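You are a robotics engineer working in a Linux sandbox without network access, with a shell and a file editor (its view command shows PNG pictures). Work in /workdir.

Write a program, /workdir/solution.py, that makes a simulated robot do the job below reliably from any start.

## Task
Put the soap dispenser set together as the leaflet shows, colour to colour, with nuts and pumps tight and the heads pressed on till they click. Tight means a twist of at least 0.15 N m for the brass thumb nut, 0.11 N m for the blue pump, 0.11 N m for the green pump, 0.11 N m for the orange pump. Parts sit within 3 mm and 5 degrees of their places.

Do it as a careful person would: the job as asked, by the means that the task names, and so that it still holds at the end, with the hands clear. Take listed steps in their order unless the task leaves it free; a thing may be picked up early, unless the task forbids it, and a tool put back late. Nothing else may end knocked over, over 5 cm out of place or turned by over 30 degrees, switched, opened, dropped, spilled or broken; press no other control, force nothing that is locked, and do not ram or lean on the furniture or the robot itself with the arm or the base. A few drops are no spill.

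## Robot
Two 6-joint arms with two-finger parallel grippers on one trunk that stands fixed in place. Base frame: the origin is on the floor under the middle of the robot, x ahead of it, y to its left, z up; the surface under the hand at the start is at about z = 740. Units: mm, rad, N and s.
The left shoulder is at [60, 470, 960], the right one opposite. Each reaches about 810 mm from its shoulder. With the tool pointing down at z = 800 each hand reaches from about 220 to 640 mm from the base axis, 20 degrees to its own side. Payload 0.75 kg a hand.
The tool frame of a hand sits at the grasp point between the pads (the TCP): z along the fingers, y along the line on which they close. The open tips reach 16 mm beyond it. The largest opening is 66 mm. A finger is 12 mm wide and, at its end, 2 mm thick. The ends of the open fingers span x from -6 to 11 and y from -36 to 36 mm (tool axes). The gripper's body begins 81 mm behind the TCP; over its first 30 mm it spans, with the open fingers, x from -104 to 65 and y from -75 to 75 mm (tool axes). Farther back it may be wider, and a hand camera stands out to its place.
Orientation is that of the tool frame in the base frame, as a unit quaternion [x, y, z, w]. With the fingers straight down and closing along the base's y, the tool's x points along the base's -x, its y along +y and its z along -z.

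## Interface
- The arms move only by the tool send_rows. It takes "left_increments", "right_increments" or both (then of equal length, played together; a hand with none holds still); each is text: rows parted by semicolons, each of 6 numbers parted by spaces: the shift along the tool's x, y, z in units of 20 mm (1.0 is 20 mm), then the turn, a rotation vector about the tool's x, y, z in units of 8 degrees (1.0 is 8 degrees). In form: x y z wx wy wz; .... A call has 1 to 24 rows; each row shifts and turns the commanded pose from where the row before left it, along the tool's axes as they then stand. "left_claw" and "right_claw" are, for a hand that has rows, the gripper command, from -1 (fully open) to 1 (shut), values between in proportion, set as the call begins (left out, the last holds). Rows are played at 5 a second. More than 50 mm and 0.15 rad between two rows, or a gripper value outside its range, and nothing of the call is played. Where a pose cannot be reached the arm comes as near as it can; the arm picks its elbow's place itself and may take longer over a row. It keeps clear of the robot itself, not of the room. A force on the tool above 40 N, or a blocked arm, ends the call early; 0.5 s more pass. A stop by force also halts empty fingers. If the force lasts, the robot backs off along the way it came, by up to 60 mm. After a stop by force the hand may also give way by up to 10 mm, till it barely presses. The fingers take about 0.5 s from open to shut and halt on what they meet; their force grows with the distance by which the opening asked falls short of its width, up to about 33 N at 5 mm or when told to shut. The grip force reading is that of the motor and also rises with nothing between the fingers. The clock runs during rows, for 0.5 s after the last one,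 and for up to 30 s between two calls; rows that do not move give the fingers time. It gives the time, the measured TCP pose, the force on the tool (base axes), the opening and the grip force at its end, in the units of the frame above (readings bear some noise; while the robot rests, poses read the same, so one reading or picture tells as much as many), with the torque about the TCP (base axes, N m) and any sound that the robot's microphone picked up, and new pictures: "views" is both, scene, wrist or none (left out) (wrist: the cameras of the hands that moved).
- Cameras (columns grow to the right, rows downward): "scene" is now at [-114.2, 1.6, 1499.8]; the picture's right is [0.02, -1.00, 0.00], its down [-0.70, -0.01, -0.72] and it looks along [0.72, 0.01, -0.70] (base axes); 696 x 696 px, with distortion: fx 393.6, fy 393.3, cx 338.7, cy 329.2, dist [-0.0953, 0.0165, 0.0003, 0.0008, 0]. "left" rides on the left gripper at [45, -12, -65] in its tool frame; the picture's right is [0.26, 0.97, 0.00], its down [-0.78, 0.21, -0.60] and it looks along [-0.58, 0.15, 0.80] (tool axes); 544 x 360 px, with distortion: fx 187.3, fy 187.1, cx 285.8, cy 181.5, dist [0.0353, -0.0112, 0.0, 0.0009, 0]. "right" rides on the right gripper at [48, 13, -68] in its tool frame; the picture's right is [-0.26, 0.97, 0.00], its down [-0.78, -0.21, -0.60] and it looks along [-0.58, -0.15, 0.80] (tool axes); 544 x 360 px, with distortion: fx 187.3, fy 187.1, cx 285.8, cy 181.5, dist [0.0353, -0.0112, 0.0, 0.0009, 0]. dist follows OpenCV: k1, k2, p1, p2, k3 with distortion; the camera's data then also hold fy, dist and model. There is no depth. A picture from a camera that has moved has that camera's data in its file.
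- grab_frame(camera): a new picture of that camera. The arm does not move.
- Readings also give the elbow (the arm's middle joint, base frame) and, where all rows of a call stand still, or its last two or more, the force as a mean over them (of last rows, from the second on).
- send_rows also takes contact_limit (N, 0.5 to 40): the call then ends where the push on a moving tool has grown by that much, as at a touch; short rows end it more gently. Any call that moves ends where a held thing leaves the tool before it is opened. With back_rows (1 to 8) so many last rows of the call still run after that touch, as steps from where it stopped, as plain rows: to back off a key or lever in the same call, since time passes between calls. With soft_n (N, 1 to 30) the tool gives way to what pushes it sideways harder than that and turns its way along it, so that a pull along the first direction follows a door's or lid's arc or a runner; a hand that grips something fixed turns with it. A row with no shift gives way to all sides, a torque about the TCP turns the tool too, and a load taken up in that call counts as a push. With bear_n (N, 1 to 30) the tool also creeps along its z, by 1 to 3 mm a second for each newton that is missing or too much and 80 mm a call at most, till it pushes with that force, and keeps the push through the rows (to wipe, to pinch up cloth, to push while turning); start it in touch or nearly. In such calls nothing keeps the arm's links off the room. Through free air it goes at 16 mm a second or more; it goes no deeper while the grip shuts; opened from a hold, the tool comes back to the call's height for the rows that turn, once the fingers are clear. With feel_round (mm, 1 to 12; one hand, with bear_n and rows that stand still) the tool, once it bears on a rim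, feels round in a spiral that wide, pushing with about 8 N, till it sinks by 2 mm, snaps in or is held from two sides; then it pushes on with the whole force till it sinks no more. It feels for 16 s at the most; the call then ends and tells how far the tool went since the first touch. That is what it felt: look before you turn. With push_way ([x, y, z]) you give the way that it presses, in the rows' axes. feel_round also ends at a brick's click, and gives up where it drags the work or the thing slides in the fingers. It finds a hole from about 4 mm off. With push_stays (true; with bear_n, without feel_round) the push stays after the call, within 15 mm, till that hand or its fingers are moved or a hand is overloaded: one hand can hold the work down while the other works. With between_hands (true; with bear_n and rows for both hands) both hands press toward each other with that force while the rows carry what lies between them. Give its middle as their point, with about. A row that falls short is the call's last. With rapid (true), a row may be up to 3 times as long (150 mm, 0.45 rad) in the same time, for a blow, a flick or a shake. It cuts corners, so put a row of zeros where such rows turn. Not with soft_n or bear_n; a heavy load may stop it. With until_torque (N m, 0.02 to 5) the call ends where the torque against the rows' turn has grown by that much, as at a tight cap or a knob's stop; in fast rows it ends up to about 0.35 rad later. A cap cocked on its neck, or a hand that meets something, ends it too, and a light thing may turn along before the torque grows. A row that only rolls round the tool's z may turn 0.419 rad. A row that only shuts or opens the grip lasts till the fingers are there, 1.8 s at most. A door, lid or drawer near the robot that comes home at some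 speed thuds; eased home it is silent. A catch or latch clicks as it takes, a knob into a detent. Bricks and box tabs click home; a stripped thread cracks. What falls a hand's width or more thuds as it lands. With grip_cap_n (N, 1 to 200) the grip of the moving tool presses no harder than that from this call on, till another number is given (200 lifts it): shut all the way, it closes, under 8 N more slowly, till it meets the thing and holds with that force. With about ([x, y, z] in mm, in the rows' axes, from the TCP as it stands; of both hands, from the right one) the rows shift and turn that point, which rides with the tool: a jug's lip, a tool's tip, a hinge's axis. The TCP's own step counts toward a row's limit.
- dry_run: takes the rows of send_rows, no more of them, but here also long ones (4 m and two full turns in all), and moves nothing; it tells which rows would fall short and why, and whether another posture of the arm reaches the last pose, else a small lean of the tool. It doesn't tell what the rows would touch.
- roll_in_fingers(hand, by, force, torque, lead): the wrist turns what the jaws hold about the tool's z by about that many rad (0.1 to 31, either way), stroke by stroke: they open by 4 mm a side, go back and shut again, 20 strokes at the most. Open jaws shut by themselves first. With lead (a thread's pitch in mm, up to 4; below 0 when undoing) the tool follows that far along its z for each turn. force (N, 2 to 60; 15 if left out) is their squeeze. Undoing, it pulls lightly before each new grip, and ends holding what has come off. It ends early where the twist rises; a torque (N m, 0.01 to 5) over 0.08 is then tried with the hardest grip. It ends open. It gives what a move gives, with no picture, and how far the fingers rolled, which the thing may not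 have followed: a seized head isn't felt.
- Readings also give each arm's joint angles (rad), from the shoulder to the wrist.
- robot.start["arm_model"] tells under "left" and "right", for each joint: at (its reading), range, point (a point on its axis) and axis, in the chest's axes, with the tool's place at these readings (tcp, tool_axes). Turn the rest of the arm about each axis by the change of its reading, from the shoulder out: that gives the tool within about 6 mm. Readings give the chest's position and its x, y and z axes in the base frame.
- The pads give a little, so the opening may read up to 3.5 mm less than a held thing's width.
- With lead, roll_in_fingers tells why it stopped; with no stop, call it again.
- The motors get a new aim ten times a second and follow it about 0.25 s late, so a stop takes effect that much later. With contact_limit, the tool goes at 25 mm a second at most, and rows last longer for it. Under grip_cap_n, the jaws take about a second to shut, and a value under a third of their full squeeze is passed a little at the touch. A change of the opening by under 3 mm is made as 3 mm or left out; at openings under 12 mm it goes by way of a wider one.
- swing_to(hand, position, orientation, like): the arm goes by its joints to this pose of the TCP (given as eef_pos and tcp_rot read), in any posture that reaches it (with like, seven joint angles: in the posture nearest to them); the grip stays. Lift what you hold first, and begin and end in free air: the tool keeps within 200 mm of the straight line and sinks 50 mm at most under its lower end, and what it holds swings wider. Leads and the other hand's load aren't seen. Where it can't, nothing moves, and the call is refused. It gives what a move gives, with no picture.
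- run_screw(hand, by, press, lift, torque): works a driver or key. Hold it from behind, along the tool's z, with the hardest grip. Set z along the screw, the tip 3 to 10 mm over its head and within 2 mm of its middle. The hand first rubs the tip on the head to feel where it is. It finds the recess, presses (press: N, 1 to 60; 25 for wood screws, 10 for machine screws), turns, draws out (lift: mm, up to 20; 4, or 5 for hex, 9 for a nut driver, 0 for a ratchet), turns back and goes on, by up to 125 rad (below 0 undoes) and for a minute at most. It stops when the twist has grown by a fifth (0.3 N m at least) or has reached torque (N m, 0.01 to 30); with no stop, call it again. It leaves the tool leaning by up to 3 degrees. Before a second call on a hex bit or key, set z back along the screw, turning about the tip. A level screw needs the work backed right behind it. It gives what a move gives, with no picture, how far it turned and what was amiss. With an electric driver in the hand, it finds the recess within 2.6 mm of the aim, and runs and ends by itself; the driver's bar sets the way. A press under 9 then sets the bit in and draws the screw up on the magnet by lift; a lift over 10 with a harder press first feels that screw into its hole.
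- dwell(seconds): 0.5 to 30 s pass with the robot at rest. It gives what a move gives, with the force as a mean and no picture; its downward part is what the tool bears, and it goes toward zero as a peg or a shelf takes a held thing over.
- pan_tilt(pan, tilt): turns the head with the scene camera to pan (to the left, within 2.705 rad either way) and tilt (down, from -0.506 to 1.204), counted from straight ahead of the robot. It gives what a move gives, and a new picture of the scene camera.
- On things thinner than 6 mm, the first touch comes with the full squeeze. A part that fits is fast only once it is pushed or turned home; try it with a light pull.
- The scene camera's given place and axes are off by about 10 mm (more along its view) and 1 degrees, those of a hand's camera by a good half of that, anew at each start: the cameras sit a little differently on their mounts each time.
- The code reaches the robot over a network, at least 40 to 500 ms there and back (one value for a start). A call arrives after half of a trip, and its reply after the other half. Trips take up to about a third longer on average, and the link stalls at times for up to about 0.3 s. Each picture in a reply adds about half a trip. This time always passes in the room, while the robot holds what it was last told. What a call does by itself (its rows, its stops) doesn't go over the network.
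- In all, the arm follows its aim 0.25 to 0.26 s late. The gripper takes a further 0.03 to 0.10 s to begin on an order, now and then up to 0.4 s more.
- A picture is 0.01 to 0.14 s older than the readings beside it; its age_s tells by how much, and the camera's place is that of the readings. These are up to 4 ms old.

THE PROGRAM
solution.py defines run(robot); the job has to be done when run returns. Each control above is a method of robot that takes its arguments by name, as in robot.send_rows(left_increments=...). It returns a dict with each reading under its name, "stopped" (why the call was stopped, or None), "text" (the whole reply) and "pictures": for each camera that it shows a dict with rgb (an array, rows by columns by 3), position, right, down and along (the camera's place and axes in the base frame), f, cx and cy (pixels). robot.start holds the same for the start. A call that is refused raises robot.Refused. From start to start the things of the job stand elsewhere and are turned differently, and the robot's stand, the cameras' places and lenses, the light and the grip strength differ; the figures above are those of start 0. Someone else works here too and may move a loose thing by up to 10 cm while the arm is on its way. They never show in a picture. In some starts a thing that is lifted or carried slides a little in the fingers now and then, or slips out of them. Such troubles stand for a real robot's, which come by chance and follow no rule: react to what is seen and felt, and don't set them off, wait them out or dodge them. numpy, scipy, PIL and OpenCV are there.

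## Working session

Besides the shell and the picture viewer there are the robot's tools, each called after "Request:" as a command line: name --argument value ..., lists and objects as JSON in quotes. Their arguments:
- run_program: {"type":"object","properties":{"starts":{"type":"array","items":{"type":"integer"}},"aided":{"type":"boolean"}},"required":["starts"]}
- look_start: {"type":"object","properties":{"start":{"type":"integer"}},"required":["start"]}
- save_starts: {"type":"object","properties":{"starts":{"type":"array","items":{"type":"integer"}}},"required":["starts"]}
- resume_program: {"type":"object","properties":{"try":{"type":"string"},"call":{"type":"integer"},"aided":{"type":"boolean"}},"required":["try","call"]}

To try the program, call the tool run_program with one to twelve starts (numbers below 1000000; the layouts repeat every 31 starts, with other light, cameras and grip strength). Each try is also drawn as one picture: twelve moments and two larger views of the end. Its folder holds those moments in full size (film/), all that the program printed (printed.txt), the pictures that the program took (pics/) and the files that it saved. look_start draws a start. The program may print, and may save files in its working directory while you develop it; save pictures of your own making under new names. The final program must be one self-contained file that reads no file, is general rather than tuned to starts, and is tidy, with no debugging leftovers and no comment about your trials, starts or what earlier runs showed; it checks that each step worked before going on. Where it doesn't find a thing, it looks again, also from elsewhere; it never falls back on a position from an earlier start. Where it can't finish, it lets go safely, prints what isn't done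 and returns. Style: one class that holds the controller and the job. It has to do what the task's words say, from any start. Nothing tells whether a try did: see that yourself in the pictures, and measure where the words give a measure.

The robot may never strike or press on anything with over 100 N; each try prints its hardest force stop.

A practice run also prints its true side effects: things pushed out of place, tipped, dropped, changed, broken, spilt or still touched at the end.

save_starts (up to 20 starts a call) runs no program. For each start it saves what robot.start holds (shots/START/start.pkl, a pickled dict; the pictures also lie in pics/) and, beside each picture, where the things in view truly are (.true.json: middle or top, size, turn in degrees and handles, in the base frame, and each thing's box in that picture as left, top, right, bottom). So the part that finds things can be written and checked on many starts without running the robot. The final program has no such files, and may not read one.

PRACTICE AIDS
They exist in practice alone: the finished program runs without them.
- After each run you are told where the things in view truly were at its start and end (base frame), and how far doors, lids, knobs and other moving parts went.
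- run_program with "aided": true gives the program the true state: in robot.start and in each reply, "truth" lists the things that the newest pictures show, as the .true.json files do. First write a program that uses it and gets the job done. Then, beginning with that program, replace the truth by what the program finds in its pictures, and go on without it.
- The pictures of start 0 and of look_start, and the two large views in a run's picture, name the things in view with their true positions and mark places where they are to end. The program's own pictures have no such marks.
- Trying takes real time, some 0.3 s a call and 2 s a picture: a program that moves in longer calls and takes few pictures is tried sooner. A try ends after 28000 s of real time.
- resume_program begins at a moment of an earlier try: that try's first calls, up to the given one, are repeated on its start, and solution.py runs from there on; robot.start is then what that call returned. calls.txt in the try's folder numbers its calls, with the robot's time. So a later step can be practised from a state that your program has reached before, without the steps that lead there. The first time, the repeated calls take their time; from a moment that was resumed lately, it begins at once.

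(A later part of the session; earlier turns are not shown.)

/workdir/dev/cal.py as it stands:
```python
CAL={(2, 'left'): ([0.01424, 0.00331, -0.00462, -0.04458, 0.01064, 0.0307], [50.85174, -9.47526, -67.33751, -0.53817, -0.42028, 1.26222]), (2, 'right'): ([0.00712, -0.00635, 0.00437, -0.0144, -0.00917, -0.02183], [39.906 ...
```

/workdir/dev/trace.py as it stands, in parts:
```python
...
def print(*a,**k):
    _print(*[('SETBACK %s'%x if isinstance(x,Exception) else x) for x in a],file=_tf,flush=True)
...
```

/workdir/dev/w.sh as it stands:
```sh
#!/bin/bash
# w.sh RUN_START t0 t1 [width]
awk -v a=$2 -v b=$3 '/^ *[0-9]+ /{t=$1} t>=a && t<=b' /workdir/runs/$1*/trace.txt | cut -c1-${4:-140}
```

```bash
cd /workdir && cat src/d_plan.py
```

```text
# ----------------------------------------------------------------- planning

# How far forward and up the hands must keep from the robot's deck, and from the columns of its shoulders.
DECK, COLUMN, COLUMN_HALF_WIDTH = (172.0, 831.0), (160.0, 901.0), 49.0
PARKED = np.array([-0.2, -0.25, 1.6, 0.0, 1.4, 0.0])
STANDOFF, SLACK = 45.0, 12.0
DETOUR, ONWARD_UNKNOWN = 3.0, 25.0
SYMMETRY = {"bottle": 180, "bar": 180, "nut": 10, "pump": 10, "head": 360, "holder": 180, "stand": 360}
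LIFT = {"bottle": 45.0, "bar": 45.0, "nut": 30.0, "pump": 115.0, "head": 30.0}
TURNED_WIDTH = {"nut": 24, "pump": 30, "head": 26}
# Degrees by which the camera's side of the hand dips, and what that costs in fitting.
# The foot of a long part drops out of the picture, and a pump's own collar can hide the neck.
VIEWS = {"pump": ((-50, -44, 0, 30, 37, 41, 180), (0.5, 2.5, 2.5, 0, 0, 7, 20)),
         "bottle": ((-60, -48, -35, 10, 33, 45, 60), (20, 5, 2, 0, 0, 4, 20)),
         "bar": ((-45, 0, 28, 45), (2, 0, 0, 4)), None: ((-40, 10, 45, 180), (4, 0, 0, 20))}
# Other ways than upright in which a part may be laid down, while it is being turned over.
HALFWAY = {"nut": RESTING["nut"][2:], "head": [RESTING["head"][2]] + [pose(rot_x(side * np.pi / 2), 14 * UP) for side in (1, -1)]}
# Raking: the fingers' gap, the height from which they are set down, their push (N) on top of a part, and how far it goes.
RAKE = Record(gap=12, hover=4.0, push=6.0, distances=(30, 60, 110, 180))
SWEEP = np.array([1.1, 1.0, 0.8, 0.6, 0.7, 0.3])


def clearance(balls, poses, things, floor=TABLE, ample=30.0):
    """For each pose, how far balls that ride on it stay from the table, the robot and the things."""
    points = balls[:, :3] @ poses[:, :3, :3].transpose(0, 2, 1) + poses[:, None, :3, 3]
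    radii = balls[:, 3]
    x, y, z = np.moveaxis(points, -1, 0)
    deck = np.maximum(x - DECK[0], z - DECK[1])
    column = np.maximum(np.maximum(x - COLUMN[0], z - COLUMN[1]), np.abs(np.abs(y) - SHOULDER["left"][1]) - COLUMN_HALF_WIDTH)
    free = np.minimum((np.minimum(z - floor, np.minimum(deck, column)) - radii).min(1), ample)
    low, high = points.min(1) - radii.max() - ample, points.max(1) + radii.max() + ample
    for thing in things:
        corners = apply(thing.T, thing.shape.corners)
        near = np.flatnonzero((low < corners.max(0)).all(1) & (high > corners.min(0)).all(1) & (free > -4))
        local = apply(inverse(thing.T), points[near])
        outside = np.maximum(thing.shape.low - local, local - thing.shape.high).max(2)
        row, ball = np.nonzero(outside - radii < free[near, None])
        if len(row):
            gaps = np.min([distance_to(piece, local[row, ball]) for piece in thing.shape.pieces], 0)
            np.minimum.at(free, near[row], gaps - radii[ball])
    return free


def grasp(spot, azimuth, tilt, roll, depth=0.0, side=0.0):
    """The tool's pose in a part's frame, from angles in degrees; the pads meet at the spot."""
    axes = rot_z(np.radians(azimuth)) @ rot_x(np.radians(side)) @ tool_axes(0, *np.radians([tilt, roll]))
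    return pose(axes, np.array(spot, float) - axes @ (PAD - [0, 0, depth]))


def carried(shape, grip):
    """The balls of a held part in the tool frame."""
    balls = part_balls(shape)
    return np.c_[apply(grip, balls[:, :3]), balls[:, 3]]


def awkwardness(q):
    """A cost of postures near full stretch, a straight wrist or a joint's end; infinite where out of reach."""
    margin = np.minimum(q - JOINT_LOW, JOINT_HIGH - q)[..., 3:].min(-1)
    cost = (8 * np.maximum(1.0 - q[..., 2], 0) + 60 * np.maximum(0.6 - q[..., 2], 0) + 6 * np.maximum(q[..., 2] - 2.45, 0)
            + 25 * np.maximum(q[..., 1] - 1.1, 0) + 8 * np.maximum(0.35 - np.abs(q[..., 4]), 0)
            + 15 * np.maximum(0.2 - margin, 0) + 0.6 * (q[..., 4] < 0) + 0.1 * np.abs(q[..., 3]) + 0.05 * np.abs(q[..., 5]))
    return np.nan_to_num(cost, nan=np.inf)


def rate(hand, poses, balls, things, floor=TABLE, least=1.5, near=None):
    """The best posture for each tool pose, and a cost that is infinite where it is out of reach or not free."""
    options = postures(hand, poses)
    costs = awkwardness(options)
    if near is not None:
        costs += 0.3 * np.nan_to_num(np.abs(options - near)[..., 3:].sum(-1))
    row, flip = np.arange(len(poses)), costs.argmin(1)
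    cost = costs[row, flip]
    able = np.flatnonzero(np.isfinite(cost))
    for some in np.split(able, np.arange(500, len(able), 500)) if len(able) and things is not None else ():
        room = clearance(balls, poses[some], things, floor)
        cost[some] += np.where(room < least, np.inf, 15 / np.maximum(room + 1, 1))
    return options[row, flip], cost


def raised(hand, q, rise):
    """A posture like q with the tool higher up, and nearer to the shoulder if it has to be."""
    T = forward(hand, q)
    inward = unit((SHOULDER[hand] - T[:3, 3]) * [1, 1, 0])
    for share in (0, 0.3, 0.7):
        path = joint_path(hand, straight(T, shifted(T, rise * (UP + share * inward)), 25), q)
        if path and path[-1][2] > min(q[2], 0.6):
            return path[-1]
    return np.maximum(q - [0, rise / 450, 0, 0, 0, 0], JOINT_LOW)


def route(hand, start, goal, balls, things, floor=TABLE):
    """Postures to swing through from one to another, no higher than need be; None if there is no free way."""
    def room(stops):
        steps = [np.linspace(a, b, int(np.abs((b - a) * SWEEP).max() / 0.04) + 2) for a, b in zip(stops, stops[1:])]
        return clearance(balls, np.array([forward(hand, q) for q in np.vstack(steps)]), things, floor).min()

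    needs = [min(room([q, q]) - 2, 20) for q in (start, goal)]
    if room([start, goal]) >= min(needs) and (min(needs) >= 16 or np.abs(goal - start).max() < 0.3):
        return [goal]
    ends = [[], []]
    for rise in (30, 60, 100, 150, 210, 280):
        for side, q in enumerate((start, goal)):
            high = raised(hand, q, rise)
            if room([q, high]) >= needs[side]:
                ends[side].append(high)
        for way in ([*ends[0][-1:], goal], [*ends[1][-1:], goal], [*ends[0][-1:], *ends[1][-1:], goal]):
            high = ([start] * (len(way) < 3) + way)[:2 + (len(way) < 3)]
            if len(way) > 1 and room([start] + way) >= min(needs) and room(high) >= 16:
                return way
    return None


def way_out(hand, q, balls, things, ways, tolerance=1.0):
    """Of ways, each a list of shifts from the tool's pose at q, the one with most room.

    It has to end under the open sky, and may be tighter than its start by a tolerance. None if there is no such way.
    """
    T = forward(hand, q)
    least = min(clearance(balls, T[None], things)[0], 2.0) - tolerance
    best, most = None, -np.inf
    for rank, shifts in enumerate(ways):
        stops = [T] + [shifted(T, shift) for shift in shifts]
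        above = clearance(balls, np.array([shifted(stops[-1], rise * UP) for rise in range(0, 121, 20)]), things)
        if above[0] < 6 or above.min() < 2 or 0.3 * min(above[0], 18) + 7 - 0.1 * rank < most:
            continue
        poses = [step for a, b in zip(stops, stops[1:]) for step in straight(a, b, 7)]
        path = joint_path(hand, poses, q)
        room = clearance(balls, np.array(poses), things) if path else None
        if path and room.min() >= least:
            worth = (np.minimum(room, 6).mean() + np.minimum(room, 1).min() + 0.3 * min(above[0], 18) - 0.1 * rank
                     - 8 * max(0.55 - np.min(path, 0)[2], 0))
            if worth > most:
                best, most = Record(stops=stops[1:], q=path[-1]), worth
    return best


def ways_back(T):
    """Ways for an empty hand to come to a grasp or to leave it."""
    back = -STANDOFF * T[:3, 2]
    return [[back, back + 25 * UP], [back], [back, 2 * back], [back, back + 60 * UP], [back, 3 * back],
            [back, back + 110 * UP], [back / 2, back / 2 + 60 * UP]]


def ways_up(T):
    """Ways to take a part from where it lies."""
    level = [np.array([np.cos(a), np.sin(a), 0]) for a in np.arange(0, 6.2, np.pi / 4)]
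    return ([[50 * UP], [130 * UP], [15 * UP, 15 * UP - 70 * T[:3, 2]], [4 * UP, 4 * UP - 110 * T[:3, 2]]]
            + [[rise * UP, rise * UP + far * way, (rise + 45) * UP + far * way]
               for rise in (6, 45) for far in (25, 70, 120) for way in level])


def aimed_at(target, distance, azimuths, tilts, rolls):
    """Tool poses that point at a target, from angles in degrees."""
    axes = [tool_axes(*np.radians([a, t, r])) for a in azimuths for t in tilts for r in rolls]
    return np.array([pose(R, target - distance * R[:, 2]) for R in axes])


def grasp_rows(kind):
    """The grasps of a kind of thing. Those that can't fit a part serve to fetch it out of a tight place."""
    def family(spot, width, cost, tilts, azimuths=(0,), skews=(0,), sides=(0,), depths=(0,), fits=-1, wider=0):
        return [Record(pose=grasp(spot, azimuth, tilt, roll + skew, depth, side), width=width, fits=tilt <= fits,
                       opening=width + SLACK + wider + abs(skew) // 4,
                       cost=cost + abs(skew) / 12 + abs(side) / 8 - depth / 3)
                for azimuth in azimuths for tilt in tilts for roll in (0, 180)
                for skew in skews for side in sides for depth in depths]

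    def either_way(*azimuths):
        return sorted({(sign * azimuth + half) % 360 for azimuth in azimuths for sign in (1, -1) for half in (0, 180)})

    if kind == "holder":
        return [row for y in (103, -103) for z in (45, 60) for row in family((-8, y, z), 4, 0, range(35, 86, 5), wider=6)]
    if kind == "stand":
        return [row for y in POSTS for row in family((0, y, 80), 13, 0, range(40, 81, 10), range(0, 360, 15), wider=6)]
    if kind == "bottle":
        return family((0, 0, 109), 22, 0, range(0, 121, 10), range(0, 180, 10), fits=90)
    if kind == "bar":
        return [row for y in (0, -15, 15) for tilt in range(0, 46, 3)
                for row in family((0, y, 3), 42, abs(y) / 5 + tilt / 40, [tilt], [90], depths=(0, -5.5), fits=90)]
    if kind == "nut":
        return (family((0, 0, 12), 24, 0, range(0, 181, 5), fits=90)
                + family((0, 0, 12), 24, 1, range(20, 56, 5), skews=(-36, -24, -12, 12, 24, 36), depths=(-3,))
                + family((0, 0, 12), 24, 1, range(125, 181, 10), depths=(-4.5,)))
    if kind == "pump":
        across = range(35, 146, 10)
        return (family((0, 0, 9), 30, 0, range(30, 151, 6), fits=90) + family((0, 0, -10), 12, 1.5, across)
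                + family((0, 0, 9), 30, 1.5, across, skews=(-28, -14, 14, 28)) + family((0, 0, 35), 8, 5, across)
                + [row for z in (-38, -60, -86) for row in family((0, 0, z), 4, 2 - z / 25, across, skews=range(-40, 41, 20))])
    cap, spout, steep = (0, 0, 17), (25, 0, 18.2), [*range(0, 56, 10), *range(130, 181, 10)]
    return ([row for skew in (0, 10, 20)
             for row in family(cap, 26, skew / 20, range(0, 181, 10), either_way(skew), depths=(0, -3.5), fits=90)]
            + family(cap, 26, 1, steep, either_way(0, 15, 30), sides=(-24, -12, 12, 24), depths=(-1.5,), wider=2)
            + family(cap, 26, 3, steep, either_way(33, 46), depths=(0, -3.5), wider=12)
            + family((11.2, 0, 18), 48, 5, steep, either_way(90, 75), depths=(-2,))
            + family(spout, 10, 4, steep, either_way(0, 15, 30), depths=(-3,), wider=2)
            + family((0, 0, 5), 16, 0, [*range(110, 150, 5), *range(150, 181, 10)], either_way(60, 75, 90))
            + family((23, 0, 18.2), 6, -9, [0], range(-30, 211, 15), sides=[90], depths=(0, -2.5), fits=90))


def table_of(kind, rows):
    """Grasps as arrays, each in all the turns that leave the thing the same.

    For fitting, those cost least in which the camera looks past the part at what lies below it.
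    """
    spins = np.array([pose(rot_z(np.radians(turn))) for turn in range(0, 360, SYMMETRY[kind])])
    poses, widths, openings, costs, fits = (np.array([vars(row)[key] for row in rows])
                                            for key in ("pose", "width", "opening", "cost", "fits"))
    camera_dip = np.degrees(np.arctan2(-poses[:, 2, 0], -poses[:, 2, 2]))
    fitting = np.where(fits, np.interp(camera_dip, *VIEWS.get(kind, VIEWS[None])), np.inf)
    return Record(poses=spins[None] @ poses[:, None], widths=widths, openings=openings, costs=costs, fitting=fitting)


@lru_cache(maxsize=None)
def grasp_table(kind):
    """The grasps of a kind of thing that the open hand can take up."""
    aloft = Record(shape=next(shape for shape in SHAPES.values() if shape.kind == kind), T=pose(None, (2000, 0, 2000)))

    def room(row, gap, *backs):
        poses = np.array([aloft.T @ row.pose @ pose(None, -back * UP) for back in backs])
        return clearance(hand_balls(gap), poses, [aloft]).min()

    return table_of(kind, [row for row in grasp_rows(kind) if room(row, row.opening, 0, 10, 25) > 1.5
                           and (row.opening > row.width + SLACK or room(row, row.width, 0) > 1.5 * row.fits - 2.5)])


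def hold_costs(hand, table, T, things, lift=12.0, extra=0.0, near=None):
    """Cost and posture of each grasp of a thing at a pose, with room to draw back and lift. Without things, by reach."""
    tools = T @ table.poses
    cost, q = np.full(tools.shape[:2], np.inf), np.zeros(tools.shape[:2] + (6,))
    corners = np.array([(x, y, z, 1) for x, side, z in ((-110, 18, -98), (62, 20, -74), (0, 70, -80)) for y in (side, -side)])
    able = ((tools[..., 2, :] @ corners.T).min(-1) > TABLE + 8) & np.isfinite(table.costs + extra)[:, None]
    for z, half, outer in ((16, 4, 1), (-42, 22, 26)):
        lowest = tools[..., 2, :] @ (2.5, 0, z, 1) - half * np.abs(tools[..., 2, 0])
        able &= lowest - (table.openings[:, None] / 2 + outer) * np.abs(tools[..., 2, 1]) > TABLE + 1
    for opening in np.unique(table.openings[able.any(1)]):
        some = able & (table.openings == opening)[:, None]
        q[some], cost[some] = rate(hand, tools[some], hand_balls(opening), things, near=near)
        for away in () if things is None else (tools @ pose(None, -25 * UP), pose(None, lift * UP) @ tools):
            some &= np.isfinite(cost)
            if some.any():
                cost[some] = 0.75 * cost[some] + 0.25 * rate(hand, away[some], hand_balls(opening), things, least=0.5)[1]
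    row, spin = np.arange(len(cost)), cost.argmin(1)
    return cost[row, spin] + extra, q[row, spin]


def pick_cost(shape, T, things):
    table = grasp_table(shape.kind)
    return min(hold_costs(hand, table, T, things, extra=table.costs)[0].min() for hand in HANDS)


def fitting_costs(shape, goals, things):
    """For each hand and grasp, the cost of fitting a part at the best of its goals, given as (cost, pose)."""
    table = grasp_table(shape.kind)
    return {hand: table.costs + np.min([cost + hold_costs(hand, table, T, things, LIFT[shape.kind], table.fitting)[0]
                                        for cost, T in goals], 0) for hand in HANDS}


def free_places(shape, T, things, area):
    """Poses in which a part that is at T could be laid down, each with a cost: the roomiest of every patch of the table."""
    spots = level_grid(*WORKSPACE, TABLE, 35).reshape(-1, 3)
    spots = spots[(spots[:, :2] @ area[:, :2].T + area[:, 2]).max(1) < 0]
    places = []
    for rest in RESTING[shape.kind][:1] + [rest for rest in HALFWAY.get(shape.kind, ()) if lean(T) > 45 or lean(rest) < 45]:
        turns = np.radians(np.arange(0, SYMMETRY[shape.kind] if rest[2, 2] > 0.99 else 360, 45))
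        poses = np.array([pose(rot_z(turn), spot) @ rest for spot in spots for turn in turns])
        room = clearance(part_balls(shape), poses, things, floor=0, ample=60)
        patches = {(*poses[k, :2, 3] // (70 if len(turns) > 1 else 35), k % len(turns)): k for k in np.argsort(room)}
        wobbly = 10 < lean(rest) < 45
        places += [((60 - room[k]) / 30 + wobbly, poses[k]) for k in patches.values() if room[k] > 14]
    return places


def stopovers(shape, places, holds, fittings, things):
    """Of places to lay a part down, some that one of the holds can reach, with the cost of fitting it from there."""
    table = grasp_table(shape.kind)

    def there(place, among):
        return min(hold_costs(hand, grasps, place, among, extra=extra)[0].min() for hand, grasps, extra in holds)

    def onward(place, among):
        return min(ONWARD_UNKNOWN, *(hold_costs(hand, table, place, among, extra=fittings[hand])[0].min() for hand in HANDS))

    rough = [(there(place, None), cost, place) for cost, place in places]
    rough = sorted((entry for entry in rough if np.isfinite(entry[0])), key=lambda entry: sum(entry[:2]) + onward(entry[2], None))
    free = (entry for entry in rough[:24] + rough[24:120:3] + rough[120::2] if np.isfinite(there(entry[2], things)))
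    return [(cost + onward(place, things), place) for _, cost, place in islice(free, 40)]


def moves_of(hand, table, costs, q, T):
    return [Record(cost=costs[k], hand=hand, q=q[k], T=T, width=table.widths[k], opening=table.openings[k],
                   fits=np.isfinite(table.fitting[k])) for k in np.flatnonzero(np.isfinite(costs))]


def pick_moves(shape, T, goals, things, later, area):
    """Ways to take a part toward its goals. With later things given, it is only to be set aside for that time."""
    table = grasp_table(shape.kind)
    picks = {hand: hold_costs(hand, table, T, things) for hand in HANDS}
    fittings = fitting_costs(shape, goals, later or things)
    moves = [move for hand, (costs, q) in picks.items() if not later
             for move in moves_of(hand, table, costs + fittings[hand], q, T)]
    holds = [(hand, table, costs + table.costs) for hand, (costs, _) in picks.items() if np.isfinite(costs).any()]
    if holds and shape is not BAR and not any(move.cost < DETOUR + 3 for move in moves):
        stops = stopovers(shape, free_places(shape, T, things + (later or []), area), holds, fittings, later or things)
        for hand, _, extra in holds if stops else ():
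            costs = np.min([cost + hold_costs(hand, table, place, things, 40, extra)[0] for cost, place in stops], 0)
            moves += moves_of(hand, table, DETOUR + costs, picks[hand][1], T)
    return moves


def put_moves(hand, hold, goals, things, lift, extra=0.0):
    """Ways to bring a part that is in a hold to one of its goals."""
    moves = []
    for cost, T in goals:
        costs, q = hold_costs(hand, hold, T, things, lift, cost + extra)
        moves += moves_of(hand, hold, costs, q, forward(hand, q[0]) @ inverse(hold.poses[0, 0]))
    return moves


def turn_moves(shape, T, angles, things):
    """Ways to turn an upright part in one stroke, by as much as can be of one of some angles."""
    table = grasp_table(shape.kind)
    rows = np.flatnonzero(np.isfinite(table.fitting) & (table.widths == TURNED_WIDTH[shape.kind]))
    rows, spins = (index.ravel() for index in np.meshgrid(rows, np.arange(0, table.poses.shape[1], 2)))
    grasps = table.poses[rows, spins]
    slant = table.costs[rows] + 1.5 / np.maximum(-grasps[:, 2, 2], 0.01) ** 2
    moves = []
    for hand, angle in ((hand, angle) for hand in HANDS for angle in angles):
        turns = np.linspace(0, angle, int(abs(angle) / 0.17) + 2)
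        tools = T @ np.array([pose(rot_z(turn)) for turn in turns])[:, None] @ grasps
        q = postures(hand, tools.reshape(-1, 4, 4)).reshape(len(turns), -1, 2, 6)
        costs = awkwardness(q)
        steps = np.cumprod((costs < 5) & (np.abs(np.diff(q, axis=0, prepend=q[:1])).max(-1) < 0.45), 0).sum(0)
        worst = np.take_along_axis(np.maximum.accumulate(costs), np.maximum(steps - 1, 0)[None], 0)[0]
        rough = slant[:, None] + worst + 2.5 * np.abs(angle - turns[steps - 1]) / max(abs(angles[0]) / 4, 0.6)
        rough[steps < 2] = np.inf
        for k, flip in zip(*np.unravel_index(np.argsort(rough, None)[:60], rough.shape)):
            room = clearance(hand_balls(table.openings[rows[k]]), tools[:steps[k, flip], k], things) if steps[k, flip] else []
            free = int(np.cumprod(np.array(room) > 2).sum())
            if free > 1:
                short = abs(turns[steps[k, flip] - 1] - turns[free - 1]) / max(abs(angles[0]) / 4, 0.6)
                moves.append(Record(cost=rough[k, flip] + 2.5 * short + 10 / room[:free].min(), hand=hand, T=T,
                                    q=q[0, k, flip], width=table.widths[rows[k]], opening=table.openings[rows[k]],
                                    fits=True, angle=turns[free - 1]))
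    return moves


def first_free(moves, shape, things, lifted=True):
    """The first of the moves whose grasp can be got at and, if it is to be lifted, left again with the thing."""
    for move in moves[:150]:
        tool = forward(move.hand, move.q)
        move.grasp = inverse(move.T) @ tool
        move.entry = way_out(move.hand, move.q, hand_balls(move.opening), things + [Record(shape=shape, T=move.T)],
                             ways_back(tool))
        if move.entry and lifted:
            laden = np.vstack([hand_balls(move.width), carried(shape, inverse(move.grasp))])
            move.lift = way_out(move.hand, move.q, laden, things, ways_up(tool))
        if move.entry and (not lifted or move.lift):
            return move
    return None


def sweeps_clear(fixture, goal, things):
    """Whether a fixture that is dragged to a goal keeps off the things that don't ride on it."""
    away = pose(None, (1000, 0, 0))
    backs = np.array([away @ inverse(T) for T in [fixture.T] + straight(fixture.T, goal, 12)])
    for thing in things:
        if not rides_on(fixture, thing):
            room = clearance(part_balls(thing.shape), backs @ thing.T, [Record(shape=fixture.shape, T=away)], floor=-99)
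            if room.min() < min(room[0] - 1, 4):
                return False
    return True


def rides_on(fixture, thing):
    return ground([fixture], apply(thing.T, thing.shape.middle)) > TABLE


def pulled_by_post(T, post, way):
    """Where the stand ends if one of its posts is pulled: it slides lengthwise, and swings about its other half."""
    lever = 1.45 * post * T[:3, 1]
    turn = np.cross(lever, way)[2] / (lever @ lever)
    return shifted(turned_about(T, apply(T, (0, post, 0)) - lever, turn), (way @ T[:3, 1]) * T[:3, 1])


def drag_goals(fixture, far):
    """Poses to which a fixture can be dragged by going so far."""
    T, ways = fixture.T, ring(far, far, 0, sides=12)
    if fixture.shape is STAND:
        return [pulled_by_post(T, post, way) for post in POSTS for way in ways]
    return [nudged(T, np.r_[way, 0, 0, turn]) for way in ways for turn in np.radians([0, 20, -20, 40, -40])]


def drag_moves(fixture, goal, things):
    """Grasps with which an arm can drag a fixture to a goal."""
    table = grasp_table(fixture.shape.kind)
    pulls = np.linalg.norm(table.poses[:, 0, :, 3] @ (goal - fixture.T).T, axis=1)
    idle = np.where((fixture.shape is STAND) & (pulls < 0.7 * pulls.max()), np.inf, 0)
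    moves = []
    for hand in HANDS:
        costs, q = hold_costs(hand, table, fixture.T, things, extra=idle)
        for move in sorted(moves_of(hand, table, costs, q, fixture.T), key=lambda move: move.cost)[:25]:
            hold = inverse(fixture.T) @ forward(hand, move.q)
            poses = [T @ hold for T in straight(fixture.T, goal, 12)]
            path = joint_path(hand, poses, move.q)
            room = clearance(hand_balls(move.opening), np.array(poses), things).min()
            if path and room > 4:
                move.cost += awkwardness(np.array(path)).max() + 15 / room
                moves.append(move)
    return moves


def rake_ways(shape, T, things):
    """Shifts over the table, each with a cost, after which a part can be gripped."""
    ways = []
    for way in (way for far in RAKE.distances for way in ring(far, far, 0)):
        room = clearance(part_balls(shape), np.array([T] + straight(T, shifted(T, way), 8)), things, floor=0)
        if room.min() > min(room[0] - 1, 4):
            ways.append((pick_cost(shape, shifted(T, way), things) + np.linalg.norm(way) / 30 + 15 / max(room[-1], 3), way))
    return sorted((entry for entry in ways if np.isfinite(entry[0])), key=lambda entry: entry[0])[:20]


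def rake_moves(shape, T, things):
    """Ways to shift a part with the fingertips: set down behind it, or where there is no room for that, on top of it."""
    corners = apply(T, np.vstack([piece.corners for piece in shape.coloured]))
    middle, (foot, top), balls = apply(T, shape.middle), np.sort(corners[:, 2])[[0, -1]], hand_balls(RAKE.gap)
    tools = aimed_at(np.zeros(3), 0, range(0, 360, 15), range(0, 76, 15), range(-180, 180, 15))
    tips = tools[:, :3, :3] @ finger_ends(RAKE.gap).corners.T
    lowest = tips[:, 2:] < tips[:, 2:].min(2, keepdims=True) + 1.5
    tools[:, :3, 3] = np.r_[middle[:2], top + RAKE.hover] - (tips * lowest).sum(2) / lowest.sum(2)
    moves, ways, part = [], rake_ways(shape, T, things), Record(shape=shape, T=T)
    for hand in HANDS:
        costs = rate(hand, tools, balls, things, least=3)[1]
        able = tools[np.argsort(costs)[:min(np.isfinite(costs).sum(), 200)]]
        for cost, way in ways if len(able) else ():
            behind = (((corners - middle) @ unit(way)).min() - 12) * unit(way) + (foot + 5 - top) * UP
            for extra, start, stroke, push in ((0, behind, way + 8 * unit(way), 0), (4, -5 * unit(way), way, RAKE.push)):
                q, first = rate(hand, pose(None, start) @ able, balls, things + [part])
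                worst = np.max([first] + [rate(hand, pose(None, start + share * stroke - RAKE.hover * UP) @ able, balls,
                                               things, near=q[:, None])[1] for share in (0, 0.3, 0.6, 1)], 0)
                moves += [Record(cost=cost + extra + worst[k], hand=hand, q=q[k], T=T, opening=RAKE.gap, way=stroke, push=push)
                          for k in np.argsort(worst)[:6] if np.isfinite(worst[k])]
    return moves
```

```bash
cd /workdir && dev/w.sh 072_start185 3000 3300 150 | grep -v -E 'refit (stand|peg|rest|pump holder|neck)' | head -70; ls runs/072_start185 | head -50; ls runs/072_start185/pics | wc -l; cat src/c_wsearch.py
```

```text
3008  SEARCH orange head
3024   found orange head [ 1.4 -2.8 -1.1] l90/90
SETBACK the orange head can't be brought to its place
3024 RECOVER orange head
3030 MAKE_WAY orange head
3030  DRAG stand right c9 w13 tilt80 e2.26
3030   REACH_FOR stand right c9 w13 tilt80 e2.26
3053   grip 0.00/0.0 gap 13.6 d [-0.  0.  0.] [0. 0. 0.] err [ 4.5 -3.8 -0.1] l0/0
3062   SEARCH stand
3200    found stand [  2.6 -22.4  -0.7] l0/0
3200 MAKE_WAY orange head
3200  DRAG stand right c8 w13 tilt80 e2.23
3200   REACH_FOR stand right c8 w13 tilt80 e2.23
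SETBACK the right arm has no free way
3212 RECOVER orange head
3217 MAKE_WAY orange head
3217  DRAG stand right c11 w13 tilt80 e2.23
3217   REACH_FOR stand right c11 w13 tilt80 e2.23
SETBACK the right arm has no free way
3227 RECOVER orange head
3232 MAKE_WAY orange head
3232  DRAG stand right c14 w13 tilt80 e2.23
3232   REACH_FOR stand right c14 w13 tilt80 e2.23
SETBACK the right arm has no free way
3241 RECOVER orange head
3246 MAKE_WAY orange head
3246  DRAG stand right c17 w13 tilt80 e2.23
3246   REACH_FOR stand right c17 w13 tilt80 e2.23
SETBACK the right arm has no free way
3256 RECOVER orange head
3260 MAKE_WAY orange head
3260  DRAG stand right c20 w13 tilt80 e2.23
3260   REACH_FOR stand right c20 w13 tilt80 e2.23
SETBACK the right arm has no free way
3269 RECOVER orange head
3274 MAKE_WAY orange head
3274  DRAG stand right c23 w13 tilt80 e2.23
3274   REACH_FOR stand right c23 w13 tilt80 e2.23
SETBACK the right arm has no free way
3290 PUT_BACK stand
Not done: the right arm has no free way; not fitted: orange head
calls.txt
film
film.png
heads.pkl
log.pkl
pics
printed.txt
solution.py
state_00218.0_fit_orange_bottle.pkl
state_00218.0_keep_in_reach_blue_head.pkl
state_00218.0_keep_in_reach_blue_pump.pkl
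state_00218.0_keep_in_reach_green_head.pkl
state_00218.0_keep_in_reach_green_pump.pkl
state_00218.0_keep_in_reach_left_nut.pkl
state_00218.0_keep_in_reach_orange_head.pkl
state_00218.0_keep_in_reach_orange_pump.pkl
state_00218.0_keep_in_reach_right_nut.pkl
state_00381.6_fit_green_bottle.pkl
state_00430.8_fit_blue_bottle.pkl
state_00471.6_fit_neck_bar.pkl
state_00540.9_fit_left_nut.pkl
state_00909.0_fit_right_nut.pkl
state_01394.4_fit_blue_pump.pkl
state_01617.4_fit_green_pump.pkl
state_01630.9_recover.pkl
state_01912.6_fit_orange_pump.pkl
state_02078.5_fit_blue_head.pkl
state_02188.2_fit_green_head.pkl
state_02379.9_fit_orange_head.pkl
state_02711.0_recover.pkl
state_03024.4_recover.pkl
state_03212.3_recover.pkl
state_03226.8_recover.pkl
state_03241.0_recover.pkl
state_03255.6_recover.pkl
state_03269.2_recover.pkl
state_03285.5_rest_arms_.pkl
state_03289.6_end.pkl
state_03289.6_put_back_stand.pkl
state_03289.6_rest_arms_.pkl
trace.txt
812
def ground(things, point):
    """The height of the table, or of a low plate on it, under a point."""
    tops = [TABLE]
    for thing in things:
        local = apply(inverse(thing.T), point)
        tops += [thing.T[2, 3] + piece.centre[2] + piece.half[2] for piece in thing.shape.pieces
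                 if piece.half[:2].min() > 15 and piece.centre[2] < 20 and thing.shape.kind not in RESTING
                 and (np.abs(local - piece.centre)[:2] < piece.half[:2]).all() and piece.half[2] < 20]
    return max(tops)


def unexplained(view, colour, things, labels=True):
    """The pixels of a colour that no known thing accounts for, and the pixels that can't tell.

    The stand's labels come in all colours, so it is left out as a whole where they could mislead.
    """
    known, screened = np.zeros_like(view.hidden), np.zeros_like(view.hidden)
    for thing in things:
        if thing.shape.colour == colour or (labels and thing.shape is STAND):
            paint(known, view, thing.shape.coloured, thing.T)
        elif labels and thing.shape.high[2] > 100 and thing.shape is not LEAFLET:
            paint(screened, view, [piece for piece in thing.shape.pieces if piece.centre[2] > 20], thing.T)
    known = cv2.dilate(known, np.ones((5, 5), np.uint8)) | view.hidden
    mask = colour_mask(view, colour) & (1 - known)
    return mask, known | (screened & (1 - mask))


def colour_spots(views, masks, height, centre, reach, blur):
    """Places on a level plane that show a colour in most of the views."""
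    grid = level_grid(centre, reach, height, 3.0)
    total, seen = 0, 0.6
    for view, (mask, known) in zip(views, masks):
        image, weight = from_above(view, np.dstack([mask, 1 - known]).astype(np.float32), grid)
        total, seen = total + weight * image[..., 0], seen + weight * image[..., 1]
    score = cv2.GaussianBlur(total / seen, (0, 0), blur / 3)
    return [grid[i, j] for i, j in peaks(score, 4, 8) if score[i, j] > max(0.06, 0.2 * score.max())]


def overlap(view, mask, known, shape, T):
    """How well a pose's coloured outline covers the pixels near it, and the shift that would centre it on them."""
    middle = apply(T, shape.middle)
    scale = view.K[0, 0] / apply(inverse(view.T), middle)[2]
    pixel, half = project(view, middle), int(scale * (shape.coloured[0].radius + 22)) + 3
    corner, most = np.maximum(pixel.astype(int) - half, 0), scale * (18 if shape.kind == "bottle" else 7)
    window = np.s_[corner[1]:int(pixel[1]) + half, corner[0]:int(pixel[0]) + half]
    seen, free = mask[window], 1 - known[window]
    drawn = paint(np.zeros_like(seen), view, shape.coloured, T, origin=corner)
    if not seen.any() or not (drawn & free).any():
        return 0.0, np.zeros(3)
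    shift = np.mean(np.nonzero(seen), 1) - np.mean(np.nonzero(drawn & free), 1)
    shift = np.clip(shift, -most, most)
    drawn = np.roll(drawn, shift.round().astype(int), (0, 1)) & free
    moved = on_level(view, pixel + shift[::-1], middle[2])
    return (drawn & seen).sum() / (drawn | seen).sum(), np.zeros(3) if moved is None else moved - middle


def tube_contrast(views, poses):
    """For each pose of a pump, how much brighter the views are along its tube than beside it."""
    line = np.array([(0, y, z) for y in (0, 6, -6) for z in range(-95, -20, 5)])
    points = np.array([apply(T, line) for T in poses])
    ridges = []
    for view in views:
        pixels = project(view, points)
        tube, left, right = np.split(sample(layer(view, "white"), pixels), 3, 1)
        ridges.append(np.clip((tube - np.maximum(left, right)) / 20, 0, 1) * in_sight(view, pixels[:, :tube.shape[1]]))
    return np.mean(ridges, (0, 2))


def fit_part(views, shape, T, spread=None, **options):
    """Fits the whole pose of a part, turning it about its middle; without a spread it rests on something."""
    spread = spread or ((4, 4, 3, 0.06, 0.06, 0.2) if shape.kind == "pump" else (4, 4, 0.8, 0.008, 0.008, 0.2))
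    middle = pose(None, shape.middle)
    return fit_shape(views, shape, lambda x: nudged(T @ middle, x) @ inverse(middle), spread, **options)


def fit_grip(view, shape, tool, grip, swell, blockers):
    """Fits a held part near the grip that it had; the fit says if it has turned or slid since.

    A part slides mostly up or down. The first fit of a grip, which has no swell yet, allows for more of a turn,
    since the fingers right the part; of those that lie flat on the table only pumps and heads move much in that.
    """
    def fit_from(guess, shifts, turn, reaches=(12, 8, 5, 3, 2)):
        pads, start = tool @ pose(None, PAD), inverse(pose(None, PAD)) @ grip
        fit = fit_shape([view], shape, lambda x: shifted(pads @ to_pose(np.r_[0, 0, 0, x[3:]] + guess) @ start, x[:3]),
                        np.r_[shifts, [turn] * 3], reaches, blockers, swell or (0.0, 0.8))
        fit.slid = turn > 0.05
        return fit

    steady = fit_from(np.zeros(6), (1, 1, 1), 0.01 if swell else 0.025, (8, 5, 3, 2))
    if not swell and shape.kind not in ("pump", "head") and steady.share > 0.45:
        return steady
    guesses = [np.zeros(6)]
    moved = np.linalg.norm(steady.x[:3]) > 2.5 or np.linalg.norm(steady.x[3:]) > 0.07
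    if (moved or steady.share < 0.55) and shape is not BAR:
        guesses += [size * way for way in np.diag([5, 0, 5, 0.2, 0, 0.2]) if way.any() for size in (1, -1, 2, -2)]
        guesses += [turn * np.eye(6)[4] for turn in np.arange(-0.6, 0.61, 0.075)]
    if steady.share < 0.3 and shape is not BAR:
        guesses += [(x, 0, z, 0, turn, 0) for x, z in ((0, 0), (6, 0), (-6, 0), (0, 6)) for turn in np.arange(-1.2, 1.21, 0.15)]
    fits = [fit_from(guess, (2.5, 2.5, 5) if swell else (4, 4, 3), 0.1) for guess in guesses]
    best = max(fits, key=lambda fit: fit.share + 0.05 * (fit is fits[0]))
    margin = {"bottle": 0.25, "bar": 0.15}.get(shape.kind, 0.1)
    return best if best.share > steady.share + margin else fits[0] if moved else steady


def part_guesses(views, masks, shape, rest, spot, floor):
    """The headings that best explain the colour at a spot, for a part that rests in a given way."""
    upright = abs(rest[2, 2]) > 0.99
    span = {"nut": 1, "bottle": 180}.get(shape.kind, 360) if upright else 360
    poses = [pose(rot_z(turn)) @ rest for turn in np.radians(np.arange(0, span, 4 if shape.kind == "pump" else 20))]
    poses = [shifted(T, np.r_[(spot - apply(T, shape.middle))[:2], floor]) for T in poses]
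    bonus = tube_contrast(views, poses) if shape.kind == "pump" else np.zeros(len(poses))
    guesses = []
    for k in np.argsort(-bonus)[:18]:
        covers, shifts = zip(*(overlap(view, *mask, shape, poses[k]) for view, mask in zip(views, masks)))
        guesses.append((np.mean(covers) + bonus[k], shifted(poses[k], np.average(shifts, 0, np.add(covers, 0.01)))))
    guesses.sort(key=lambda guess: -guess[0])
    rivals = [guess for guess in guesses if np.linalg.norm(to_vector(inverse(guess[1]) @ guesses[0][1])[3:]) > 0.5]
    return [T for score, T in guesses[:1] + rivals[:1] if score > max(0.15, guesses[0][0] - 0.1)]


def views_of_spot(views, masks, spot, things, count=5):
    """The nearest views that show colour at a spot, with their masks; those with a clear sight come first."""
    around = spot + ring(4, 4, 0, sides=6)
    ranks = {}
    for k, view in enumerate(views):
        pixels = project(view, around)
        if (spot - view.T[:3, 3]) @ view.T[:3, 2] > 10 and (in_sight(view, pixels) * sample(masks[k][0], pixels, 0)).any():
            wide = spot + ring(18, 18, 0, sides=6)
            clear = (in_sight(view, project(view, wide)) & unobstructed(view, wide, things)).mean()
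            ranks[k] = np.linalg.norm(view.T[:3, 3] - spot) * (2 - clear)
    chosen = [k for k in sorted(ranks, key=ranks.get)[:count] if ranks[k] < 2.5 * min(ranks.values())]
    return [views[k] for k in chosen], [masks[k] for k in chosen]


def find_part(views, shape, things, centre, reach, floor=None):
    """The best fit of a part that is none of the known things, scored from 0 to 1; None if no colour shows.

    With a floor, the part lies on something of about that height, perhaps at a slant, and not on the table.
    """
    masks = [unexplained(view, shape.colour, things, labels=not floor) for view in views]
    levels = ((70, 6), (25, 6), (35, 20)) if shape.kind == "bottle" else ((15, 6),)
    spread = (4, 4, 6, 0.15, 0.15, 0.2) if floor else None
    fits = []
    for spot in [spot for height, blur in levels
                 for spot in colour_spots(views, masks, (floor or TABLE) + height, centre, reach, blur)]:
        near, near_masks = views_of_spot(views, masks, spot, things)
        for way, rest in enumerate(RESTING[shape.kind] if near else ()):
            for T in part_guesses(near, near_masks, shape, rest, spot, floor or ground(things, spot)):
                fit = fit_part(near, shape, T, spread, reaches=(5, 3, 2), blockers=things)
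                if shape.kind == "bottle" and fit.share > 0.25:
                    fit = max(fit, fit_part(near, shape, fit.T, spread, reaches=(14, 10, 7, 5, 3, 2), blockers=things),
                              key=lambda fit: fit.share)
                fit.cover = np.mean([overlap(view, *mask, shape, fit.T)[0] for view, mask in zip(near, near_masks)])
                fit.score = fit.share * np.sqrt(fit.cover) * (0.85 if way else 1.0)
                fits.append(fit)
    return max(fits, key=lambda fit: fit.score, default=None)
```

```bash
cd /workdir && d=runs/072_start185; awk '$2>2400 && $2<2413' $d/calls.txt | cut -c1-200; ls $d/pics | tail -5; cat $d/pics/$(ls $d/pics | grep json | grep -v true| tail -1); cat dev/w.py; cat dev/off.py; cat dev/p.py dev/v.py
```

```text
1146 2400.2 s send_rows
1147 2401.2 s send_rows
1148 2404.0 s send_rows
1149 2405.9 s send_rows
1150 2407.1 s send_rows
1151 2411.0 s send_rows
1152 2412.0 s send_rows
991_right.png
997_right.json
997_right.png
999_right.json
999_right.png
{"position": [520.8, -219.9, 952.6], "right": [-0.8833, -0.45, 0.1307], "down": [-0.0726, 0.4071, 0.9105], "along": [-0.463, 0.7949, -0.3923], "f": 187.3, "cx": 285.8, "cy": 181.5, "fy": 187.1, "dist": [0.0353, -0.0112, 0.0, 0.0009, 0], "model": "radial", "age_s": 0.049}exec(open('/workdir/dev/off.py').read())
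exec(open('/workdir/dev/top.py').read())
def getworld(st):
    Wd=pickle.load(open('/workdir/worlds/%d.pkl'%st,'rb')); th={}
    sh={'stand':STAND,'leaflet':LEAFLET,'neck bar':BAR,'peg board':PEG_BOARD,'pump holder':HOLDER}
    for n,T in Wd.items():
        c=n.split()[0]
        if n in sh: th[n]=Record(shape=sh[n],T=T)
        elif 'nut' in n: th[n]=Record(shape=NUT,T=T)
        elif 'bottle' in n: th[c+' bottle']=Record(shape=BOTTLES[c],T=T)
        elif 'head' in n: th[c+' head']=Record(shape=HEADS[c],T=T)
        else: th[n]=Record(shape=PUMPS[c],T=T)
    a,b=sorted([th.pop('nut1'),th.pop('nut2')],key=lambda t:-t.T[1,3]); th['left nut'],th['right nut']=a,b
    th['rest']=Record(shape=REST,T=up(th['neck bar'].T,-16)); return th
def goals(th,n):
    T=th['stand'].T@pose(None,(0,*SEATS[n]))
    return [(abs(wrap(a,360))/120,T@pose(rot_z(np.radians(180+a)))) for a in range(0,360,30)] if 'head' in n else [(0,T)]
def desc(m):
    if m is None: return 'NONE'
    tool=forward(m.hand,m.q); return '%s%s %.0f w%d t%d'%(m.hand[0],'' if m.direct else '+',m.cost,m.width,180-lean(tool))
def area_of(th): return ConvexHull([apply(t.T,t.shape.middle)[:2] for n,t in th.items() if n!='leaflet']).equations
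SHI={**SHAPES,'leaflet':LEAFLET,'rest':REST}
def getstate(run,tag):
    d=pickle.load(open(sorted(glob.glob('/workdir/runs/%s*/state_*%s*.pkl'%(run,tag)))[0],'rb'))
    for t in d['things'].values(): t.shape=SHI[t.shape]
    x=Assembler.__new__(Assembler); vars(x).update(d); return x
import pickle,sys,glob,time,json
for f in sorted(glob.glob('/workdir/src/[a-y]_*.py')): pass
exec(''.join(open(f).read() for f in sorted(glob.glob('/workdir/src/[a-y]_*.py')))+open('/workdir/dev/cal.py').read()+open('/workdir/dev/lab.py').read())
np.set_printoptions(suppress=True,linewidth=190,precision=2)
def load(run): return pickle.load(open(glob.glob('/workdir/runs/'+run+'*/log.pkl')[0],'rb'))
def thaw(V):
    for v in V: v.rgb=v.rgb.astype('float32'); v.layers={}
    return V
def truth(start): return json.load(open(glob.glob('/workdir/shots/%d/pics/*scene.true.json'%start)[0]))['things']
def image(v): return (255*(v.rgb[...,::-1].clip(0,255)/255)**.8).astype('uint8')
def overlay(v,items,scale=1.25,tag=''):
    im=cv2.resize(image(v),None,fx=scale,fy=scale,interpolation=cv2.INTER_CUBIC)
    for s,T in items:
        try: P,px,n,c=outline(v,s,T,spacing=3)
        except ValueError: continue
        for p in ((px+.5)*scale-.5).round().astype(int): cv2.circle(im,tuple(map(int,p)),0,(255,0,255),-1)
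    cv2.putText(im,tag,(5,14),0,.5,(0,0,255)); return im
def draw(v,s,T,scale=3,pad=15,size=None,tag=''):
    P,px,n,c=outline(v,s,T,spacing=2); im=image(v)
    if not len(px): return np.zeros((10,10,3),'uint8')
    a=np.maximum(px.min(0)-pad,0).astype(int); b=(px.max(0)+pad).astype(int); im=im[a[1]:b[1],a[0]:b[0]]
    if size: scale=size/max(im.shape[:2])
    im=cv2.resize(im,None,fx=scale,fy=scale,interpolation=cv2.INTER_CUBIC)
    for p in ((px-a+.5)*scale-.5).round().astype(int): cv2.circle(im,tuple(map(int,p)),0,(255,0,255),-1)
    cv2.putText(im,tag,(3,12),0,.4,(0,0,255)); return im
def grid(ims,n,out='/workdir/v/m.png'):
    ims=list(ims); h=max(i.shape[0] for i in ims); w=max(i.shape[1] for i in ims)
    ims=[np.pad(i,((0,h-i.shape[0]),(0,w-i.shape[1]),(0,0))) for i in ims]; ims+=[ims[0]*0]*(-len(ims)%n)
    cv2.imwrite(out,np.vstack([np.hstack(ims[i:i+n]) for i in range(0,len(ims),n)]))
import cv2,numpy as np,glob,sys
run,a,b=sys.argv[1],int(sys.argv[2]),int(sys.argv[3]); num=lambda f:int(f.split('/')[-1].split('_')[0])
fs=[f for f in sorted(glob.glob('/workdir/runs/%s*/pics/*.png'%run),key=num) if a<=num(f)<=b and 'scene' not in f][:6]
ims=[cv2.putText(cv2.imread(f),f.split('/')[-1],(5,20),0,.6,(0,255,255),2) for f in fs]; ims+=[0*ims[0]]*(len(ims)%2)
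cv2.imwrite('/workdir/v/m.png',np.vstack([np.hstack(ims[i:i+2]) for i in range(0,len(ims),2)]))
exec(open('/workdir/dev/off.py').read())
SHI={**SHAPES,'leaflet':LEAFLET,'rest':REST}
def state(run,tag='end'):
    d=pickle.load(open(sorted(glob.glob('/workdir/runs/'+run+'*/state_*'+tag+'*.pkl'))[-1],'rb'))
    for t in d['things'].values(): t.shape=SHI[t.shape]
    return Record(**d)
def logs(run):
    Lg=load(run); thaw([e['view'] for e in Lg]); return Lg
def pic(e,scale=1.0,crop=False):
    v=e['view']; tag='%.0f %s %s %.2f'%(e['time'],e['tag'],e['shape'],e['share'])
    return draw(v,SHI[e['shape']],e['T'],size=crop,pad=30,tag=tag) if crop else overlay(v,[(SHI[e['shape']],e['T'])],scale,tag)
if __name__=='__main__' and len(sys.argv)>2 and sys.argv[0].endswith('v.py'):
    # v.py RUN 'python filter on e' [crop px] [max]
    Lg=[e for e in logs(sys.argv[1]) if eval(sys.argv[2],dict(e=e,t=e['time'],**e))]; crop=int(sys.argv[3]) if len(sys.argv)>3 else 0
    Lg=Lg[-int(sys.argv[4]) if len(sys.argv)>4 else -6:]; grid([pic(e,1.0,crop) for e in Lg],min(len(Lg),1200//crop if crop else 2))
```

```bash
cd /workdir && export OMP_NUM_THREADS=1 OPENBLAS_NUM_THREADS=1; d=runs/072_start185; ls $d/pics | awk -F_ '$1>1040 && $1<1165' | grep png | sort -n | tr '\n' ' '; awk '($2>2255 && $2<2258)||($2>2157&&$2<2160)||($2>2325&&$2<2328)' $d/calls.txt; python - <<'E'
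import cv2,numpy as np,glob
d='/workdir/runs/072_start185/pics/'
fs=sorted(glob.glob(d+'11[45]*.png'))
print(fs)
E
```

```text
1043_right.png 1048_right.png 1050_right.png 1055_right.png 1057_right.png 1062_right.png 1064_right.png 1075_right.png 1081_left.png 1083_left.png 1086_left.png 1088_left.png 1092_left.png 1094_left.png 1096_left.png 1101_left.png 1106_right.png 1108_right.png 1112_right.png 1114_right.png 1119_right.png 1121_right.png 1131_right.png 1134_right.png 1136_right.png 1139_right.png 1141_right.png 1146_right.png 1149_right.png 1151_right.png 1156_right.png 1158_right.png 1162_right.png 1164_right.png 1017 2158.0 s send_rows
1018 2159.0 s send_rows
1069 2256.1 s send_rows
1070 2257.1 s send_rows
1110 2325.5 s send_rows
['/workdir/runs/072_start185/pics/1141_right.png', '/workdir/runs/072_start185/pics/1146_right.png', '/workdir/runs/072_start185/pics/1149_right.png', '/workdir/runs/072_start185/pics/114_left.png', '/workdir/runs/072_start185/pics/1151_right.png', '/workdir/runs/072_start185/pics/1156_right.png', '/workdir/runs/072_start185/pics/1158_right.png']
```

```bash
cd /workdir && python - <<'E'
import cv2,numpy as np,glob
d='/workdir/runs/072_start185/pics/'
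ims=[cv2.putText(cv2.imread(d+n+'.png'),n,(5,20),0,.6,(0,255,255),2) for n in ('1134_right','1136_right','1139_right','1141_right','1055_right','1057_right')]
cv2.imwrite('v/m.png',np.vstack([np.hstack(ims[i:i+2]) for i in range(0,6,2)]))
E
grep -c . runs/072_start185/calls.txt; grep -v send_rows runs/072_start185/calls.txt | head -5
```

```text
1567
2 2.8 s swing_to
3 4.5 s swing_to
5 7.6 s swing_to
6 9.0 s pan_tilt
7 12.7 s swing_to
```

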